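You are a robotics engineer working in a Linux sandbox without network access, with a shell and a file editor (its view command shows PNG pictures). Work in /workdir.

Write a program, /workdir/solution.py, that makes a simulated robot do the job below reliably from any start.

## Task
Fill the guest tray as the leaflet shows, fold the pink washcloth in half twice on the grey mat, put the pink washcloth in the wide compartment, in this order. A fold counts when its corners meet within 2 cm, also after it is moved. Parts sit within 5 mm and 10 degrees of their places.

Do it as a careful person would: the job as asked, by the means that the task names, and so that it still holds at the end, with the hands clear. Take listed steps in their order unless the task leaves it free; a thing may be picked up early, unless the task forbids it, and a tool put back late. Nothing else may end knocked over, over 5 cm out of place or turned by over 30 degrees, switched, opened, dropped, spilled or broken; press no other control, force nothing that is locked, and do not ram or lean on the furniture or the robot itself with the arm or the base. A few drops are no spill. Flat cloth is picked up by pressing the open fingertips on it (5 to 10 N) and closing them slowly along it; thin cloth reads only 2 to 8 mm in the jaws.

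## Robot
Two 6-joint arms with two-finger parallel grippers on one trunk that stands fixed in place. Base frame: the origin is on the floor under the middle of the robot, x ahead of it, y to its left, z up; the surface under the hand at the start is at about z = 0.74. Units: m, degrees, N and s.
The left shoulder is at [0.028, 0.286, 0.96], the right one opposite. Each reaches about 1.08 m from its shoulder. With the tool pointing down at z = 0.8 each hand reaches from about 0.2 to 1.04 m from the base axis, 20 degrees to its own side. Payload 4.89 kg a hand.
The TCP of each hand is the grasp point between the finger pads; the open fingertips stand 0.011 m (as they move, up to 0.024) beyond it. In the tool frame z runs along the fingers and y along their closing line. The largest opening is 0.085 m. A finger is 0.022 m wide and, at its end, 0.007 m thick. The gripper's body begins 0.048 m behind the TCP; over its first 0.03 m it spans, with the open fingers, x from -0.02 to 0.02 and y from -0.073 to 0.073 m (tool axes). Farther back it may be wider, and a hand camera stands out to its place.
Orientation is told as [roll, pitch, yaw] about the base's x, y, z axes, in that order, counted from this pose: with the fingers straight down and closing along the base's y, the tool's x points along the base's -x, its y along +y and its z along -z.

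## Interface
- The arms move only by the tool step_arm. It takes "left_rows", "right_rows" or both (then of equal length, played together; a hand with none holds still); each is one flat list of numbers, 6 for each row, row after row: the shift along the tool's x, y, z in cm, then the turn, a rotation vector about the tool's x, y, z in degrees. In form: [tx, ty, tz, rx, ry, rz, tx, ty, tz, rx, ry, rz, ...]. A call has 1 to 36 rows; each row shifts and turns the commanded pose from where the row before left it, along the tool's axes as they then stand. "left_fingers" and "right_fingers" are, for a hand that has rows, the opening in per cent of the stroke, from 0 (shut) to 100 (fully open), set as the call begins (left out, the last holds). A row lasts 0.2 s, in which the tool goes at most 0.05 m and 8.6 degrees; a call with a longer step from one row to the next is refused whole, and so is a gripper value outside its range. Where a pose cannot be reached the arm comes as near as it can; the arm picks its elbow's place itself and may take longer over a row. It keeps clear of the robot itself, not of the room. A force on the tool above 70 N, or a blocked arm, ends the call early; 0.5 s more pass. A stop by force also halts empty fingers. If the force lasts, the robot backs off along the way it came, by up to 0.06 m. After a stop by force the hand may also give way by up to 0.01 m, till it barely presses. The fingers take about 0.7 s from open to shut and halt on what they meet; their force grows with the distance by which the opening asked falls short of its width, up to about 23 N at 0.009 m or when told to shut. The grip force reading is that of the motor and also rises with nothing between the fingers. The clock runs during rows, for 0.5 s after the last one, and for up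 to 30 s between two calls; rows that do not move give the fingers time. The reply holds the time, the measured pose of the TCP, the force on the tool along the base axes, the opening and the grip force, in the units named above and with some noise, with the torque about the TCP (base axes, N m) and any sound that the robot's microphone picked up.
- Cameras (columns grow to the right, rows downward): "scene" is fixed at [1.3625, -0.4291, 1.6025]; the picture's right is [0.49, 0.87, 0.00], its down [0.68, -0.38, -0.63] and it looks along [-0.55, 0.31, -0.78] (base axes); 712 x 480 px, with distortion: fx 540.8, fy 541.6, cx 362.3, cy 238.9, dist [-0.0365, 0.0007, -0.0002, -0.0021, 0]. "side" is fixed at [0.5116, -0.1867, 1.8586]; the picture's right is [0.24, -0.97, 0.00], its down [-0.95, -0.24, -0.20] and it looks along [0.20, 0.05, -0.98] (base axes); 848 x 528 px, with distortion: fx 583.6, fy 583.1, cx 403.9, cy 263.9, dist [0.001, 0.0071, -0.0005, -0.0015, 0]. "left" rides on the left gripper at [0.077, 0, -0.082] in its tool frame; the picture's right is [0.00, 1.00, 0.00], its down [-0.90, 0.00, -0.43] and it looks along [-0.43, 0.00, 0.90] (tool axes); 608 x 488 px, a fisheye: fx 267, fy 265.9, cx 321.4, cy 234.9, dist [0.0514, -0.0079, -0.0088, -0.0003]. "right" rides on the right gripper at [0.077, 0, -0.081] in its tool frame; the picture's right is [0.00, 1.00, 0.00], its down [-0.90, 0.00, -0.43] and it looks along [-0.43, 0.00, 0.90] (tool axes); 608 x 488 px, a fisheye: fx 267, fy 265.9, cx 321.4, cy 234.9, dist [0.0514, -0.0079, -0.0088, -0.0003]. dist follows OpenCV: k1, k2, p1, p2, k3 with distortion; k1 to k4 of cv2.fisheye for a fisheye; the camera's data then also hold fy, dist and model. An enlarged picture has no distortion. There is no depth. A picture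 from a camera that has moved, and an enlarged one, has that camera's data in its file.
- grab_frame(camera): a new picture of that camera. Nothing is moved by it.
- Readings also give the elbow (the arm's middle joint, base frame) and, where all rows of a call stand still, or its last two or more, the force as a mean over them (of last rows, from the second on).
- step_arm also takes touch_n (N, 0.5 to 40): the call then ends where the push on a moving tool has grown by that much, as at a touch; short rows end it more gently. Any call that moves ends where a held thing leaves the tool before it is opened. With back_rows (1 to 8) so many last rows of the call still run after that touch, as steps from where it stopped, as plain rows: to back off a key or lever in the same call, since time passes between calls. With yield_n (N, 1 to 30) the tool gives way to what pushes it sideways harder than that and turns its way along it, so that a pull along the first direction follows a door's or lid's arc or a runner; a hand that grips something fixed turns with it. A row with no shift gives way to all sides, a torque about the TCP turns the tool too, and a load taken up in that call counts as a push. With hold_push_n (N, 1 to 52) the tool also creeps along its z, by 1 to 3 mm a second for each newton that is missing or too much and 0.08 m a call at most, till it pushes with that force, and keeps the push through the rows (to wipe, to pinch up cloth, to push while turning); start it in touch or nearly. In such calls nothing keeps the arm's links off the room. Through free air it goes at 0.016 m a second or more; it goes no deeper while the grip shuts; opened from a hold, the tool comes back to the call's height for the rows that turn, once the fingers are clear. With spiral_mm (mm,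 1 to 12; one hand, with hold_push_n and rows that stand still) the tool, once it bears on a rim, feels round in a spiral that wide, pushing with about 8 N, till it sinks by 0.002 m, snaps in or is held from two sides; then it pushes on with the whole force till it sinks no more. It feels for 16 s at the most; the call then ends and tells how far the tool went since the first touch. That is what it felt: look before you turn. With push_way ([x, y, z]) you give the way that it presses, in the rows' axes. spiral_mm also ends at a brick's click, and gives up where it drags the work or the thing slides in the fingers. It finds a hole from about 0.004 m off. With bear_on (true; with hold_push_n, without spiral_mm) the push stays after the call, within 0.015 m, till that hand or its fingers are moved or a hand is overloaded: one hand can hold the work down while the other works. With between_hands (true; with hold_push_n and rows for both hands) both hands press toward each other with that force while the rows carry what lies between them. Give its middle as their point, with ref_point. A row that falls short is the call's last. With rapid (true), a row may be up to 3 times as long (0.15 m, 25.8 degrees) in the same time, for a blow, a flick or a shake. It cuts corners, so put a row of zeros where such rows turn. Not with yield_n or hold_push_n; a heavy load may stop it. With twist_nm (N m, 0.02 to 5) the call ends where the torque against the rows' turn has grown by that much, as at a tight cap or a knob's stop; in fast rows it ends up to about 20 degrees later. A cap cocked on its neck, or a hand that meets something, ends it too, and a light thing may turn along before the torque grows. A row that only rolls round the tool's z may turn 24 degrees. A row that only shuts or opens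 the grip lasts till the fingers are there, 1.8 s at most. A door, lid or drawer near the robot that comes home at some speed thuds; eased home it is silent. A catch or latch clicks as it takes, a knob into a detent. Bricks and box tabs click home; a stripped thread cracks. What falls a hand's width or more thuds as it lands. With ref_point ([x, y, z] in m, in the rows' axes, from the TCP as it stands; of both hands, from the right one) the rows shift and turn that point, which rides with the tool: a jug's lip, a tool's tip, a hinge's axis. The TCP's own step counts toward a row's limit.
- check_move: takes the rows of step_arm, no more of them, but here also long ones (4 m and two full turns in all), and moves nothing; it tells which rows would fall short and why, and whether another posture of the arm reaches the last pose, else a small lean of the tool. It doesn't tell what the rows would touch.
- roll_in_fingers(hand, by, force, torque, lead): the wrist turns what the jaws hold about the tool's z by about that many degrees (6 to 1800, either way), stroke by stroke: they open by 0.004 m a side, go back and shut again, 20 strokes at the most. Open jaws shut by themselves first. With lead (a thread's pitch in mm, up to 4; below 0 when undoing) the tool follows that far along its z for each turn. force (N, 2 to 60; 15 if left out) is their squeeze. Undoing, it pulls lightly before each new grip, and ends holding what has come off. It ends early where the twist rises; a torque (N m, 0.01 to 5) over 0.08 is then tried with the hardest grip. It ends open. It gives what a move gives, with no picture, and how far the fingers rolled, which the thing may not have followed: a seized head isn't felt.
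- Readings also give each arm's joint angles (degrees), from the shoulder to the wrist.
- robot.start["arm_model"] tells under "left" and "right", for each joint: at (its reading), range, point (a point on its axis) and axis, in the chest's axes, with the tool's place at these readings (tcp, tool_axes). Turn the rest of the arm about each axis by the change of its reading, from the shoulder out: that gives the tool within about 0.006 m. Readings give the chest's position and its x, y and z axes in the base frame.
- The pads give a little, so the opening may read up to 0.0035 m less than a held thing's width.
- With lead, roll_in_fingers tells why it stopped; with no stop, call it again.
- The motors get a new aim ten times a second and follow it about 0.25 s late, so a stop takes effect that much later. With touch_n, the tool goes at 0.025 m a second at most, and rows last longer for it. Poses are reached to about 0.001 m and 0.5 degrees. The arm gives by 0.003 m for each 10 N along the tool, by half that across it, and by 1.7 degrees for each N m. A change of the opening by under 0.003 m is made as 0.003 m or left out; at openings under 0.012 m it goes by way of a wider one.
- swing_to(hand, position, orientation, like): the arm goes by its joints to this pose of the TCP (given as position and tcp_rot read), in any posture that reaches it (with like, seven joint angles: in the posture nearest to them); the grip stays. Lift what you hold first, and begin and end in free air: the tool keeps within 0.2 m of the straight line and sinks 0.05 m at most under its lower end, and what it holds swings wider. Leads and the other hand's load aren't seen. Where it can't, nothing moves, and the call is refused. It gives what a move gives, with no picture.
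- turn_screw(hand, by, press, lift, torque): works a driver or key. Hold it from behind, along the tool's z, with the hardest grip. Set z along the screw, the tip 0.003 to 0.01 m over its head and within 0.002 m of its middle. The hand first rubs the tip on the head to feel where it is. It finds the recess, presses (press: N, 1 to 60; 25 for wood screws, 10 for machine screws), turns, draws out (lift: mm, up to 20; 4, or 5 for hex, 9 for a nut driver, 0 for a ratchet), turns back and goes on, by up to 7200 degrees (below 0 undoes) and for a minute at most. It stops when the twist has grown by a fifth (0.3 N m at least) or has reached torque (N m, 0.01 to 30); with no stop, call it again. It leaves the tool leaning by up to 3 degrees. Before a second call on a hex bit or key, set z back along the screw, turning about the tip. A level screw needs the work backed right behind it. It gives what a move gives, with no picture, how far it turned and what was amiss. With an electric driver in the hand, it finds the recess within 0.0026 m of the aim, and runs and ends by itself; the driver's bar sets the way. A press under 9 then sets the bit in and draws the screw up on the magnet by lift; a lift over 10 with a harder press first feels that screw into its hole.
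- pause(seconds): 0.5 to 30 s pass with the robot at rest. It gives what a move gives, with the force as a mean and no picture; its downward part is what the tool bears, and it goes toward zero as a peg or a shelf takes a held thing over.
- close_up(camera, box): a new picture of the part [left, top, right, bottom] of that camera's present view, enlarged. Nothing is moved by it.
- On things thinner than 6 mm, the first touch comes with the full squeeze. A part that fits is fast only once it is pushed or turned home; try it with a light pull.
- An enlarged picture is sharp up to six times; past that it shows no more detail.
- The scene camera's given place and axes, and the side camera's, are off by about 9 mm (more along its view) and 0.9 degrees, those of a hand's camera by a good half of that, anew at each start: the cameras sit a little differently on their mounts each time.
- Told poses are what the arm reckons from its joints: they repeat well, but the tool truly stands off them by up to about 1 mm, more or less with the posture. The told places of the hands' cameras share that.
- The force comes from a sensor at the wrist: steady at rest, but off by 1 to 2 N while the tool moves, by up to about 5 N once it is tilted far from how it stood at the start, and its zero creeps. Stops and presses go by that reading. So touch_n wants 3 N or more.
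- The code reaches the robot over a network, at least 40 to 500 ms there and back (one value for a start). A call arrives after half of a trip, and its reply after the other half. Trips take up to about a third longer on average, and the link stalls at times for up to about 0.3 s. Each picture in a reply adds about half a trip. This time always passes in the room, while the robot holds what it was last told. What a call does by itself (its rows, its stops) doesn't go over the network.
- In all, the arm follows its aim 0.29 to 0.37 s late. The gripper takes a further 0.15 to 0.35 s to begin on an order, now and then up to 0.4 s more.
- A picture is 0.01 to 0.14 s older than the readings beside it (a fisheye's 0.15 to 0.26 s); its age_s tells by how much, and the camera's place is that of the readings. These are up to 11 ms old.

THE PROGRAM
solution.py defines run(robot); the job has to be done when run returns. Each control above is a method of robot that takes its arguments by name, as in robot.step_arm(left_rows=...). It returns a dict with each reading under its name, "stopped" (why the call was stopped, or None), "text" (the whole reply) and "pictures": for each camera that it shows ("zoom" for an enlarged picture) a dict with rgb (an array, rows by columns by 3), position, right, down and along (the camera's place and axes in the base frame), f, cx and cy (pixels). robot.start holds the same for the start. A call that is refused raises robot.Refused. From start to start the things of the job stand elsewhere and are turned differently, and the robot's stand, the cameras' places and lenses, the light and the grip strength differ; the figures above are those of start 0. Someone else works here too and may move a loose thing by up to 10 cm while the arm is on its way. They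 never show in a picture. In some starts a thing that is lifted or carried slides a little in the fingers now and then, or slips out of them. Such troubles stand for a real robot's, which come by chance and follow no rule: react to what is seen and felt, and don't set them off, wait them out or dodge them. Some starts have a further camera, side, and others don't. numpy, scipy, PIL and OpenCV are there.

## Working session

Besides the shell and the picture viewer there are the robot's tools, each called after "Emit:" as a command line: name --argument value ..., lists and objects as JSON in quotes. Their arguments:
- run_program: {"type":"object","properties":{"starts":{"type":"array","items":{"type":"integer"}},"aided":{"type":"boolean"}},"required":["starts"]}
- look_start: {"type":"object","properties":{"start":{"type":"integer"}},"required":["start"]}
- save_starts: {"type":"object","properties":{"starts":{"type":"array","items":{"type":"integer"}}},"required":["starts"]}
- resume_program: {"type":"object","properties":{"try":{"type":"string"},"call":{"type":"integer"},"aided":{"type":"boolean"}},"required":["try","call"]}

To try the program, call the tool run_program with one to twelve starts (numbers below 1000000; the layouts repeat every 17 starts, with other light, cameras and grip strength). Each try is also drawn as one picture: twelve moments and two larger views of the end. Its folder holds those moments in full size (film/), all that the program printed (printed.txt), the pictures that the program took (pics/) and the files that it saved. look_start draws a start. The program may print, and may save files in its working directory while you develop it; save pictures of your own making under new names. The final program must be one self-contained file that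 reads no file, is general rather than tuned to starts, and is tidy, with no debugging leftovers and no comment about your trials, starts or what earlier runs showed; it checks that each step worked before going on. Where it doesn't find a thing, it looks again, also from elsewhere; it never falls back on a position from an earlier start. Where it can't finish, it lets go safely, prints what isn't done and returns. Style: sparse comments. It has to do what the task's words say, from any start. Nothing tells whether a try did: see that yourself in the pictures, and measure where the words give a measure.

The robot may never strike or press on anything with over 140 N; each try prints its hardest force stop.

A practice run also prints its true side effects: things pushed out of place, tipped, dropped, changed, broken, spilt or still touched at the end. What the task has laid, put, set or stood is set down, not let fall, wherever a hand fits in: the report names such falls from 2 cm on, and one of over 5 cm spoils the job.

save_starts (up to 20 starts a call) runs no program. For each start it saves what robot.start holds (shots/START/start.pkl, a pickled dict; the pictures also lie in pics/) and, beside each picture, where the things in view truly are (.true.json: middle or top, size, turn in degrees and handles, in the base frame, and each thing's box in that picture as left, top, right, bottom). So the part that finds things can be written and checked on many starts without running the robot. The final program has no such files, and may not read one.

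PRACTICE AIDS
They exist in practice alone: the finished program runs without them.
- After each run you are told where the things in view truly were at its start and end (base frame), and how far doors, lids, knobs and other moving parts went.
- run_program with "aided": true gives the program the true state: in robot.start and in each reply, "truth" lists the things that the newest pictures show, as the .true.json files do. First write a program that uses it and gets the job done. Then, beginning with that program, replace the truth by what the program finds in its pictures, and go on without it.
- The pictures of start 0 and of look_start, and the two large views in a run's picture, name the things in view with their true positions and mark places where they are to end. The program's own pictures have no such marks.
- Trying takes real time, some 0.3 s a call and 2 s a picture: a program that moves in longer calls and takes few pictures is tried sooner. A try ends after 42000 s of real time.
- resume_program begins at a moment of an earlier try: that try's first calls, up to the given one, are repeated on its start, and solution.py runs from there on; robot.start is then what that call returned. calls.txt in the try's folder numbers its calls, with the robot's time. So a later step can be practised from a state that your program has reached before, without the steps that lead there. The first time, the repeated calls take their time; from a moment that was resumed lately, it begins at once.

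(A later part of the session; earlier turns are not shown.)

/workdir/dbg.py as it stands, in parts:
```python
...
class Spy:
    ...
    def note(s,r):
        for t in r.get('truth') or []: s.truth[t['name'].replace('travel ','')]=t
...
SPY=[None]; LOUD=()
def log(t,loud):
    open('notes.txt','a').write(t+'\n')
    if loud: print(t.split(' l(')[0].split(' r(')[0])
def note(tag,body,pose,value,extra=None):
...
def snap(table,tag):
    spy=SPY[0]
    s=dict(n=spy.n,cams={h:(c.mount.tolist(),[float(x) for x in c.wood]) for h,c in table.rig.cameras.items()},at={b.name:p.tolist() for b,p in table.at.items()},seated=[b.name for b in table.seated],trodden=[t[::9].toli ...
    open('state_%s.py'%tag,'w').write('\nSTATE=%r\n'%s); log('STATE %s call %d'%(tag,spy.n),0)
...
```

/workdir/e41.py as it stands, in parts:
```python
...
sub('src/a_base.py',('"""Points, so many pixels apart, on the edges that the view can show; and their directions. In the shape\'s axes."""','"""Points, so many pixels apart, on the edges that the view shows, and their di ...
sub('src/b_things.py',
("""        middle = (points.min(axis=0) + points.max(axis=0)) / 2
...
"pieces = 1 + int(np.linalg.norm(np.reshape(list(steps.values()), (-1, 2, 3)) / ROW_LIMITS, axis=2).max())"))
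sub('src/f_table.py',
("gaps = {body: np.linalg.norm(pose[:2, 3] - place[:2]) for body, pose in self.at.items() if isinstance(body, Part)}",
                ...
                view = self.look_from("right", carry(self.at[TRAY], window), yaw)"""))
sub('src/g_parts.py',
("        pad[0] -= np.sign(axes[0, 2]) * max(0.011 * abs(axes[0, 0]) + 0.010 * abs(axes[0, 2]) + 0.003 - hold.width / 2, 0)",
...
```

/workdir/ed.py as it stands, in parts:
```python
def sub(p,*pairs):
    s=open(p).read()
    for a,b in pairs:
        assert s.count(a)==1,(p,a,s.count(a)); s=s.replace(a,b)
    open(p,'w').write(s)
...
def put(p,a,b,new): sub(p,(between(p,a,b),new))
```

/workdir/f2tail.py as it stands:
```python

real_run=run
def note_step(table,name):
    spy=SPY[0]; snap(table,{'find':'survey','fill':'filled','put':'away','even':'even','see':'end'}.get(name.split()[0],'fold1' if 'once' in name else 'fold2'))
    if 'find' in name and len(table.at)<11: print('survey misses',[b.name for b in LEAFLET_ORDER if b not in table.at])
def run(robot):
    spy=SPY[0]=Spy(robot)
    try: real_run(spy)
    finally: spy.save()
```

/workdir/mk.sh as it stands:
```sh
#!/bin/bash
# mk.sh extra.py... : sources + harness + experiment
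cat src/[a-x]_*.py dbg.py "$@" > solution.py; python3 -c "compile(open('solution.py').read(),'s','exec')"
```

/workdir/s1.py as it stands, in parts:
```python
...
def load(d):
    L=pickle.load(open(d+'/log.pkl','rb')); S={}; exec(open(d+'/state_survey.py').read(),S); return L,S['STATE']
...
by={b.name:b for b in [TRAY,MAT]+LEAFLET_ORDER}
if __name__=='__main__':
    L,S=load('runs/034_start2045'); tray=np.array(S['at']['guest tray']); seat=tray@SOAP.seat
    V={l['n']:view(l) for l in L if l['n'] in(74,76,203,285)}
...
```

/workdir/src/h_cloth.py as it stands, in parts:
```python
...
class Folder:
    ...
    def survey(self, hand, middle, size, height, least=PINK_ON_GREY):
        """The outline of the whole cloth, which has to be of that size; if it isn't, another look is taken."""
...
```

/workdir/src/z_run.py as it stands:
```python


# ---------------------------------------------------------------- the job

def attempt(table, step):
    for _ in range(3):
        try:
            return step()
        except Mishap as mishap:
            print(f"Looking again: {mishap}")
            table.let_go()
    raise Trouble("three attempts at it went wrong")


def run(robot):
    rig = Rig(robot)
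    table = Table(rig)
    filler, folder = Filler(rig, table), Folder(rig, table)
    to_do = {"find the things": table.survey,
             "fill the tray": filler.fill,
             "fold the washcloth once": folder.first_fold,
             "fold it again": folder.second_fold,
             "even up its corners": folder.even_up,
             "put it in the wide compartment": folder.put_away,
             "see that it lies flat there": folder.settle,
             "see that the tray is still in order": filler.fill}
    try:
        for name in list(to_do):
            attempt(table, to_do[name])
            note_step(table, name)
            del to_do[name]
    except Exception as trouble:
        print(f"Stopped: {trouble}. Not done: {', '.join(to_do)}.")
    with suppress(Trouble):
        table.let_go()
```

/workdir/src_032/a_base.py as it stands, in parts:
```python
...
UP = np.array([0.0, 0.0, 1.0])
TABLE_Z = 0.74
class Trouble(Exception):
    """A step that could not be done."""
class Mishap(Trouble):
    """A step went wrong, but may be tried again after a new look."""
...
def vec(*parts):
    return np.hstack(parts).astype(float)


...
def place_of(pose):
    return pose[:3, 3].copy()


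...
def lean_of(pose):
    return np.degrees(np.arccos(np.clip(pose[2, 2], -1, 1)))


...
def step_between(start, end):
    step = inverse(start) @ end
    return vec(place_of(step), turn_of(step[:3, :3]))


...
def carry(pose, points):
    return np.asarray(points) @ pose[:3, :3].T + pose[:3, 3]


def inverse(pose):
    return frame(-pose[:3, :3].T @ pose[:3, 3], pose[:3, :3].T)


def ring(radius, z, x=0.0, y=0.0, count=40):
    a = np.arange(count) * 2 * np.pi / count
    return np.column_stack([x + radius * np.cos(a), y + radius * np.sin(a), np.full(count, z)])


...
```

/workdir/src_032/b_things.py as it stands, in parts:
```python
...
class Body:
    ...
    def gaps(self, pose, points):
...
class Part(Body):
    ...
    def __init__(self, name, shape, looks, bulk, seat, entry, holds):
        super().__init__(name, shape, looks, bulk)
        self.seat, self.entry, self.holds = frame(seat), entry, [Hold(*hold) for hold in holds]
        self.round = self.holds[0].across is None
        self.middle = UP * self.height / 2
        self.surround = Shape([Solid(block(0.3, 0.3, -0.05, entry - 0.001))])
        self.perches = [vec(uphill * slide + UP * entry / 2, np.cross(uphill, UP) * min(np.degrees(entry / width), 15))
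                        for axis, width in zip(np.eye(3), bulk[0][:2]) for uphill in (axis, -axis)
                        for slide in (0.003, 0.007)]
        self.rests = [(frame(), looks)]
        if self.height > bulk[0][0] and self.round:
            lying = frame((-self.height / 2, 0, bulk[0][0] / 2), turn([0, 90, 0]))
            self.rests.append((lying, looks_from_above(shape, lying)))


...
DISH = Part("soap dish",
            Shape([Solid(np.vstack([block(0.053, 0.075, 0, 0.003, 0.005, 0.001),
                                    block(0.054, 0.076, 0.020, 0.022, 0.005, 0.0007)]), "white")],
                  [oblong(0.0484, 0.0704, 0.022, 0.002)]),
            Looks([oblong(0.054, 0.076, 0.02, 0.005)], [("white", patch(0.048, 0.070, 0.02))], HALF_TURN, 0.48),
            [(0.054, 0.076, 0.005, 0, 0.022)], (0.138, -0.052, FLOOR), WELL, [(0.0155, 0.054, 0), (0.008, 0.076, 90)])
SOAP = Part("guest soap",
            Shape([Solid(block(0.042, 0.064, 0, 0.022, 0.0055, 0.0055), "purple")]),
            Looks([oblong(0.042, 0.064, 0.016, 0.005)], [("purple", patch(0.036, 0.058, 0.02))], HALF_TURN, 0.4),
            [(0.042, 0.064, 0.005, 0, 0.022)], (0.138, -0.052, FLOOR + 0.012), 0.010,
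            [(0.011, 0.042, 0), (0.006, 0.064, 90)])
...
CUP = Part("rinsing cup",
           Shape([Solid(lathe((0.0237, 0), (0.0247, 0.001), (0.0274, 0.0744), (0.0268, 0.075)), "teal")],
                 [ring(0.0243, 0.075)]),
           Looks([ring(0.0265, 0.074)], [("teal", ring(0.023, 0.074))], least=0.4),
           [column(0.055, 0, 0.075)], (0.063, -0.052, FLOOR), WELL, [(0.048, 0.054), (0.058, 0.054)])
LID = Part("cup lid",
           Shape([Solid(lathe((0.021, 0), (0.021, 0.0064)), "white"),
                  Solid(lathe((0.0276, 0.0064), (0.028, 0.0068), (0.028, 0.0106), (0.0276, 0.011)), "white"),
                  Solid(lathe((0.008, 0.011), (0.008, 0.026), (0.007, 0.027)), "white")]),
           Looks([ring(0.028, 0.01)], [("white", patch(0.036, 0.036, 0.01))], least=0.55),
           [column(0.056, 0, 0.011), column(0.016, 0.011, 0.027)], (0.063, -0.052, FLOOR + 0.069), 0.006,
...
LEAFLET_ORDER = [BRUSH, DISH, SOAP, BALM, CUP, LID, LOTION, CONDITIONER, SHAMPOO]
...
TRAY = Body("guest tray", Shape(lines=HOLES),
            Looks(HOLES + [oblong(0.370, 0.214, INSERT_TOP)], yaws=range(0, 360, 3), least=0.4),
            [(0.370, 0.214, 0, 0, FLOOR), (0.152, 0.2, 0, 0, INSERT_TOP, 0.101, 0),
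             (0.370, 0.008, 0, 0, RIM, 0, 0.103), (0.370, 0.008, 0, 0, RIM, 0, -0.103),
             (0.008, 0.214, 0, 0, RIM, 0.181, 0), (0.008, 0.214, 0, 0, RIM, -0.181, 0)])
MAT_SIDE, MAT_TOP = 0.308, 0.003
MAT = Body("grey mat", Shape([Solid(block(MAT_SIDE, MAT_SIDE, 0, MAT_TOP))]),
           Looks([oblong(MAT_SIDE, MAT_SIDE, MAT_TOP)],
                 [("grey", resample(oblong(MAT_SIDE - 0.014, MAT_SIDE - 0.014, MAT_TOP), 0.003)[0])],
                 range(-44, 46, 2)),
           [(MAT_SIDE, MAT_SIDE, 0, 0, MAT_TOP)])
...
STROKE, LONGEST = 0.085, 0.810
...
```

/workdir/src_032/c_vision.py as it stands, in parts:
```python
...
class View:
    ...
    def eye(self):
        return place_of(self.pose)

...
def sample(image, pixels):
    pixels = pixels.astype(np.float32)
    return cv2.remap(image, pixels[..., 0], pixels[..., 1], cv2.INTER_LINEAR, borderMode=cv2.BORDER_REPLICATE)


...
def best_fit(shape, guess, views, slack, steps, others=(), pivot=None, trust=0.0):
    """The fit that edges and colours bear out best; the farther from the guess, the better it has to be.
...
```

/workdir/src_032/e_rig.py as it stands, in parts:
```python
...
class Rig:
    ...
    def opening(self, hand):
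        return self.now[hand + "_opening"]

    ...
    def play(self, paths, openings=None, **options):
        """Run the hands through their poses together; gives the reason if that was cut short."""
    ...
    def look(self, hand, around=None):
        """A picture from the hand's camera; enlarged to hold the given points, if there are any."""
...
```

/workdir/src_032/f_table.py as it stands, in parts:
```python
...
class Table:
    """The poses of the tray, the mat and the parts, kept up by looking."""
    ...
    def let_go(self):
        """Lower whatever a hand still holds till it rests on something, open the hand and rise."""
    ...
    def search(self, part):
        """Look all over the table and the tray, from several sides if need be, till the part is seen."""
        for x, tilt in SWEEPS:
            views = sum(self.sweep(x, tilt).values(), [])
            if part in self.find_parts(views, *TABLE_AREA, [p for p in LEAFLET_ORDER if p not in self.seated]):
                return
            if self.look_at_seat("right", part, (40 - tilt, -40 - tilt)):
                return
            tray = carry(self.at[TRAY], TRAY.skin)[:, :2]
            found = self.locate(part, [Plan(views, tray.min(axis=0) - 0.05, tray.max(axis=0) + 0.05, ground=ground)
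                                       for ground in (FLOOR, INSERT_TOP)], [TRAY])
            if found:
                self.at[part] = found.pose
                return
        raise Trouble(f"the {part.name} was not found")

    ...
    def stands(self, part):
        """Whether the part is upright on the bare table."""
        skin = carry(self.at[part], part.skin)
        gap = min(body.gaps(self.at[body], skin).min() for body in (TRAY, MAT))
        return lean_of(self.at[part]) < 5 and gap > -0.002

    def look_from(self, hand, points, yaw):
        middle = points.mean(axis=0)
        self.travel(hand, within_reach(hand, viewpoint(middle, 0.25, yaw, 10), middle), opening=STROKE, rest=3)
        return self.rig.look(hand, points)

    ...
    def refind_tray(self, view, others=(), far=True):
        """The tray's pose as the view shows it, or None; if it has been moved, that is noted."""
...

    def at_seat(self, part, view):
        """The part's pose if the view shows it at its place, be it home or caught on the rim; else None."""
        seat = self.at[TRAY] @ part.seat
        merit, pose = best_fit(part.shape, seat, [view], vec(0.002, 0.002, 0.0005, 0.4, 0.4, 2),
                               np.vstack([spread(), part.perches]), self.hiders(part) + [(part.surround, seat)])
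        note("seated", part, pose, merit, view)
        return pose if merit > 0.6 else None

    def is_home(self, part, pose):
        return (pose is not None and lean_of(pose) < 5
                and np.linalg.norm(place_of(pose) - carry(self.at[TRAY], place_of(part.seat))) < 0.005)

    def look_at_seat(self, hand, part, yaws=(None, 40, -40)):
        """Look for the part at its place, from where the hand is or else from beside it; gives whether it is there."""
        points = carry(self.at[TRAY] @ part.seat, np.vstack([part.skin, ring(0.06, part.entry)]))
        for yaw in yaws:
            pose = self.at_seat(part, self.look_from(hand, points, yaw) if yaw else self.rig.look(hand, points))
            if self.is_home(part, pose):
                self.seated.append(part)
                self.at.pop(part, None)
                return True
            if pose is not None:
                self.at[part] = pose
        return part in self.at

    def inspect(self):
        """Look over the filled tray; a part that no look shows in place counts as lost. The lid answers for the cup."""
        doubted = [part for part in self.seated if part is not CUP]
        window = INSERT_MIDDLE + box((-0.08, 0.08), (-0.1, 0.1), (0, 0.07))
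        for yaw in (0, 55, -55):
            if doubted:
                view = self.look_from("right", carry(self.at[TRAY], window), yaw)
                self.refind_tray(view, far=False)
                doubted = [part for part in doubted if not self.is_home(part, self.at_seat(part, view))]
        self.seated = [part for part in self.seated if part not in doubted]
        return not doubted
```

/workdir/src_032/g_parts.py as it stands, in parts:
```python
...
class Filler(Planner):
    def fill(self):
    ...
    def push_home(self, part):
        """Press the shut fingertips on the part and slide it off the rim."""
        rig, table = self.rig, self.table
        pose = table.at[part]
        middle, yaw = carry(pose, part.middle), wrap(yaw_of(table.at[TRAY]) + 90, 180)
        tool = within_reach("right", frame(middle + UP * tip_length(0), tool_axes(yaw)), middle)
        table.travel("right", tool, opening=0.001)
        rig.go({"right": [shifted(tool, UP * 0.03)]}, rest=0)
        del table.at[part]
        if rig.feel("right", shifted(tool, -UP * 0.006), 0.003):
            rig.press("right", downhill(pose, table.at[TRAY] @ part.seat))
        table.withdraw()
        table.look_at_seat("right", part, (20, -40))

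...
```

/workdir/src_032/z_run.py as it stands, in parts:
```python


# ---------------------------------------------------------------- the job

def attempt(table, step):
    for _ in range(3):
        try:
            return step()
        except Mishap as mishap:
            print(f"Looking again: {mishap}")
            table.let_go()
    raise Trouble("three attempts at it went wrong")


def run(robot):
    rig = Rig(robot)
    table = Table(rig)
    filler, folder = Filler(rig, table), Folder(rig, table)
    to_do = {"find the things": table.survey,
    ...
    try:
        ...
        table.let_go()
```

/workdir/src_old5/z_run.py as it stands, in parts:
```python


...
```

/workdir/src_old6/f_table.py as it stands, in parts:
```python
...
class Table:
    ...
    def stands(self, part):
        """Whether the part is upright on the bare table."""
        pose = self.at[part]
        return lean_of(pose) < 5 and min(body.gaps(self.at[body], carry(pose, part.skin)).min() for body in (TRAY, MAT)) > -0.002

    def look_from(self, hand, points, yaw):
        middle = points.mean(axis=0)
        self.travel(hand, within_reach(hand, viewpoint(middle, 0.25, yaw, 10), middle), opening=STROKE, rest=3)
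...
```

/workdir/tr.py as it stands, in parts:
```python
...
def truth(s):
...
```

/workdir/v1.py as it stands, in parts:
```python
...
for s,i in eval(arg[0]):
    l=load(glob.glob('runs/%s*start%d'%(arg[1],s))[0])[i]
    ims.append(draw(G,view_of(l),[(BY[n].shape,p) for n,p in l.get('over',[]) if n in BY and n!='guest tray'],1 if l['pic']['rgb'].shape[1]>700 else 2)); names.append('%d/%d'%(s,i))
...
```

```bash
cd /workdir && cat > e43.py <<'E'
from ed import *
sub('src/b_things.py',
("""        self.perches = [vec(uphill * slide + UP * entry / 2, np.cross(uphill, UP) * min(np.degrees(entry / width), 15))
                        for axis, width in zip(np.eye(3), bulk[0][:2]) for uphill in (axis, -axis)
                        for slide in (0.003, 0.007)]
""","""        self.perches = [vec(uphill * slide + np.cross(uphill, UP) * aside + UP * entry / 2,
                            np.cross(uphill, UP) * min(np.degrees(entry / width), 15))
                        for axis, width in zip(np.eye(3), bulk[0][:2]) for uphill in (axis, -axis)
                        for slide, aside in ((0.003, 0), (0.007, 0), (0.011, 0.002), (0.011, -0.002))]
"""))
p='src/f_table.py'
sub(p,
("""        skin = carry(self.at[part], part.skin)
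        gap = min(body.gaps(self.at[body], skin).min() for body in (TRAY, MAT))
        return lean_of(self.at[part]) < 5 and gap > -0.002
""","""        pose = self.at[part]
        ground = carry(pose, part.skin) * [1, 1, 0] + UP * (TABLE_Z + MAT_TOP / 2)
        gap = min(body.gaps(self.at[body], ground).min() for body in (TRAY, MAT))
        return lean_of(pose) < 5 and pose[2, 3] < TABLE_Z + 0.003 and gap > -0.001
"""),
('''    def at_seat(self, part, view):
        """The part's pose if the view shows it''','''    def at_seat(self, part, views):
        """The part's pose if the views show it'''),
("best_fit(part.shape, seat, [view], vec(0.002","best_fit(part.shape, seat, views, vec(0.002"),
('note("seated", part, pose, merit, view)','note("seated", part, pose, merit, views[-1])'),
('self.look_at_seat("right", part, (40 - tilt, -40 - tilt))','self.look_at_seat("right", part, -tilt)'),
("""        for yaw in (0, 55, -55):
            if doubted:
                view = self.look_from("right", carry(self.at[TRAY], window), yaw)
                self.refind_tray(view, far=False)
                doubted = [part for part in doubted if not self.is_home(part, self.at_seat(part, view))]
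""","""        for yaws in ((0,), (50, -50)):
            if doubted:
                views = [self.look_from("right", carry(self.at[TRAY], window), yaw) for yaw in yaws]
                self.refind_tray(views[0], far=False)
                doubted = [part for part in doubted if not self.is_home(part, self.at_seat(part, views))]
"""))
put(p,"    def look_at_seat(","    def inspect(",'''    def look_at_seat(self, hand, part, yaw=None):
        """Look for the part at its place, from above it or else from two sides; gives whether it is there."""
        points = carry(self.at[TRAY] @ part.seat, np.vstack([part.skin, ring(0.06, part.entry)]))
        pose = self.at_seat(part, [self.rig.look(hand, points)]) if yaw is None else None
        if not self.is_home(part, pose):
            pose = self.at_seat(part, [self.look_from(hand, points, (yaw or 0) + side) for side in (40, -40)])
        if self.is_home(part, pose):
            self.seated.append(part)
            self.at.pop(part, None)
        elif pose is not None:
            self.at[part] = pose
        return pose is not None

''')
sub('src/g_parts.py',('table.look_at_seat("right", part, (20, -40))','table.look_at_seat("right", part, 0)'))
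E
python3 e43.py && sed -n '/def look_at_seat/,/return not doubted/p' src/f_table.py | head -20 && cat > s2.py <<'E'
from s1 import *
import collections
N=collections.Counter(); t0=time.time()
for d in sorted(sum([glob.glob('runs/%s*'%a) for a in sys.argv[1:]],[])):
    L,S=load(d); tb=Table(None); tb.at={TRAY:np.array(S['at']['guest tray'])}; done=[]
    for l in L:
        if 'seated' not in l['tag']: continue
        v=view(l); T={t['name'].replace('travel ',''):t for t in l['truth']}
        for name,pose in l['over']:
            part=by[name]
            if part is TRAY or name not in T: continue
            tb.seated=[p for p in done if p is not part]
            t=T[name]; true=np.linalg.norm(carry(tb.at[TRAY]@part.seat,part.middle)-t['centre'])<.005 and t['tilt']<5
            got=tb.at_seat(part,[v]); ok=tb.is_home(part,got); N[true,ok]+=1
            if true!=ok: print(d[5:],l['n'],name,'true',true,'got',None if got is None else (step_between(tb.at[TRAY]@part.seat,got)*[1e3,1e3,1e3,1,1,1]).round(1),flush=True)
            if part not in done: done.append(part)
print(dict(N),time.time()-t0)
E
(OMP_NUM_THREADS=1 timeout 560 python3 s2.py 034 > a.txt 2>&1 & OMP_NUM_THREADS=1 timeout 560 python3 s2.py 033 031_start9 > b.txt 2>&1; wait); cat a.txt b.txt
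```

```text
    def look_at_seat(self, hand, part, yaw=None):
        """Look for the part at its place, from above it or else from two sides; gives whether it is there."""
        points = carry(self.at[TRAY] @ part.seat, np.vstack([part.skin, ring(0.06, part.entry)]))
        pose = self.at_seat(part, [self.rig.look(hand, points)]) if yaw is None else None
        if not self.is_home(part, pose):
            pose = self.at_seat(part, [self.look_from(hand, points, (yaw or 0) + side) for side in (40, -40)])
        if self.is_home(part, pose):
            self.seated.append(part)
            self.at.pop(part, None)
        elif pose is not None:
            self.at[part] = pose
        return pose is not None

    def inspect(self):
        """Look over the filled tray; a part that no look shows in place counts as lost. The lid answers for the cup."""
        doubted = [part for part in self.seated if part is not CUP]
        window = INSERT_MIDDLE + box((-0.08, 0.08), (-0.1, 0.1), (0, 0.07))
        for yaws in ((0,), (50, -50)):
            if doubted:
                views = [self.look_from("right", carry(self.at[TRAY], window), yaw) for yaw in yaws]
{(True, np.True_): 173, (np.False_, np.False_): 16} 160.24125027656555
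{(True, np.True_): 218} 191.84922671318054
```

```bash
cd /workdir && cat > f5tail.py <<'E'

import random
RND=random.Random(); DROPS=set(); NOW=[None]; SEARCHES={}
def where(table,part):
    t=SPY[0].truth.get(part.name); c=carry(inverse(table.at[TRAY]),t['centre'])*1e3
    return '(%d %d) foot %d tilt %d'%(c[0],c[1],(t['foot_top_z'][0]-.74)*1e3,t['tilt'])
class Table(Table):
    def carry_low(self,hand,tool,load):
        rig=self.rig; real=rig.follow; part=NOW[0]
        def follow(paths,openings=None):
            path=paths[hand]; over=[k for k,p in enumerate(path[:-1]) if k>2 and (np.abs(carry(inverse(self.at[TRAY]),place_of(p))[:2])<[.2,.12]).all()]
            if part not in DROPS or not over: return real(paths,openings)
            DROPS.remove(part); k=RND.choice(over); real({hand:path[:k]})
            rig.play({hand:path[k:k+3]},{hand:min(rig.opening(hand)+.012,STROKE)}); rig.play({hand:[rig.pose(hand)]*3})
            raise Mishap('TEST')
        rig.follow=follow
        try: super().carry_low(hand,tool,load)
        finally: del rig.follow
    def search(self,part):
        SEARCHES[part]=SEARCHES.get(part,0)+1
        if SEARCHES[part]>4: raise Trouble('too many searches for '+part.name)
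        n=SPY[0].n; snap(self,'s%d'%n)
        try: super().search(part)
        finally: log('[%d] %s lies %s -> %s'%(n,part.name,where(self,part),'home' if part in self.seated else 'found' if part in self.at else 'LOST'),1)
class Filler(Filler):
    def deliver(self,grasp,held):
        NOW[0]=grasp.part; super().deliver(grasp,held)
def print(t,real=print):
    open('notes.txt','a').write('P '+t+'\n')
    if 'TEST' not in t and not any(w in t for w in(' examined ',' seated ',' spiral ',' held ',' at ')): real(t[:110].replace('Looking again','LA'))
def real_run(robot):
    RND.seed(repr(robot.start['pictures']['scene']['rgb'][::97,::97].sum())); DROPS.update(RND.sample(LEAFLET_ORDER,4))
    rig=Rig(robot); table=Table(rig); table.survey(); snap(table,'survey'); F=Filler(rig,table)
    for _ in range(3):
        try: F.fill(); break
        except Trouble as t:
            part=next((p for p in LEAFLET_ORDER if p not in table.seated),None); print('GAVE UP %s'%t); table.let_go()
            for p in {part,{DISH:SOAP,CUP:LID}.get(part)}-{None}:
                if p in LEAFLET_ORDER: LEAFLET_ORDER.remove(p)
    table.let_go()
E
./mk.sh src/z_run.py f2tail.py f5tail.py
```

```text
(no output)
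```

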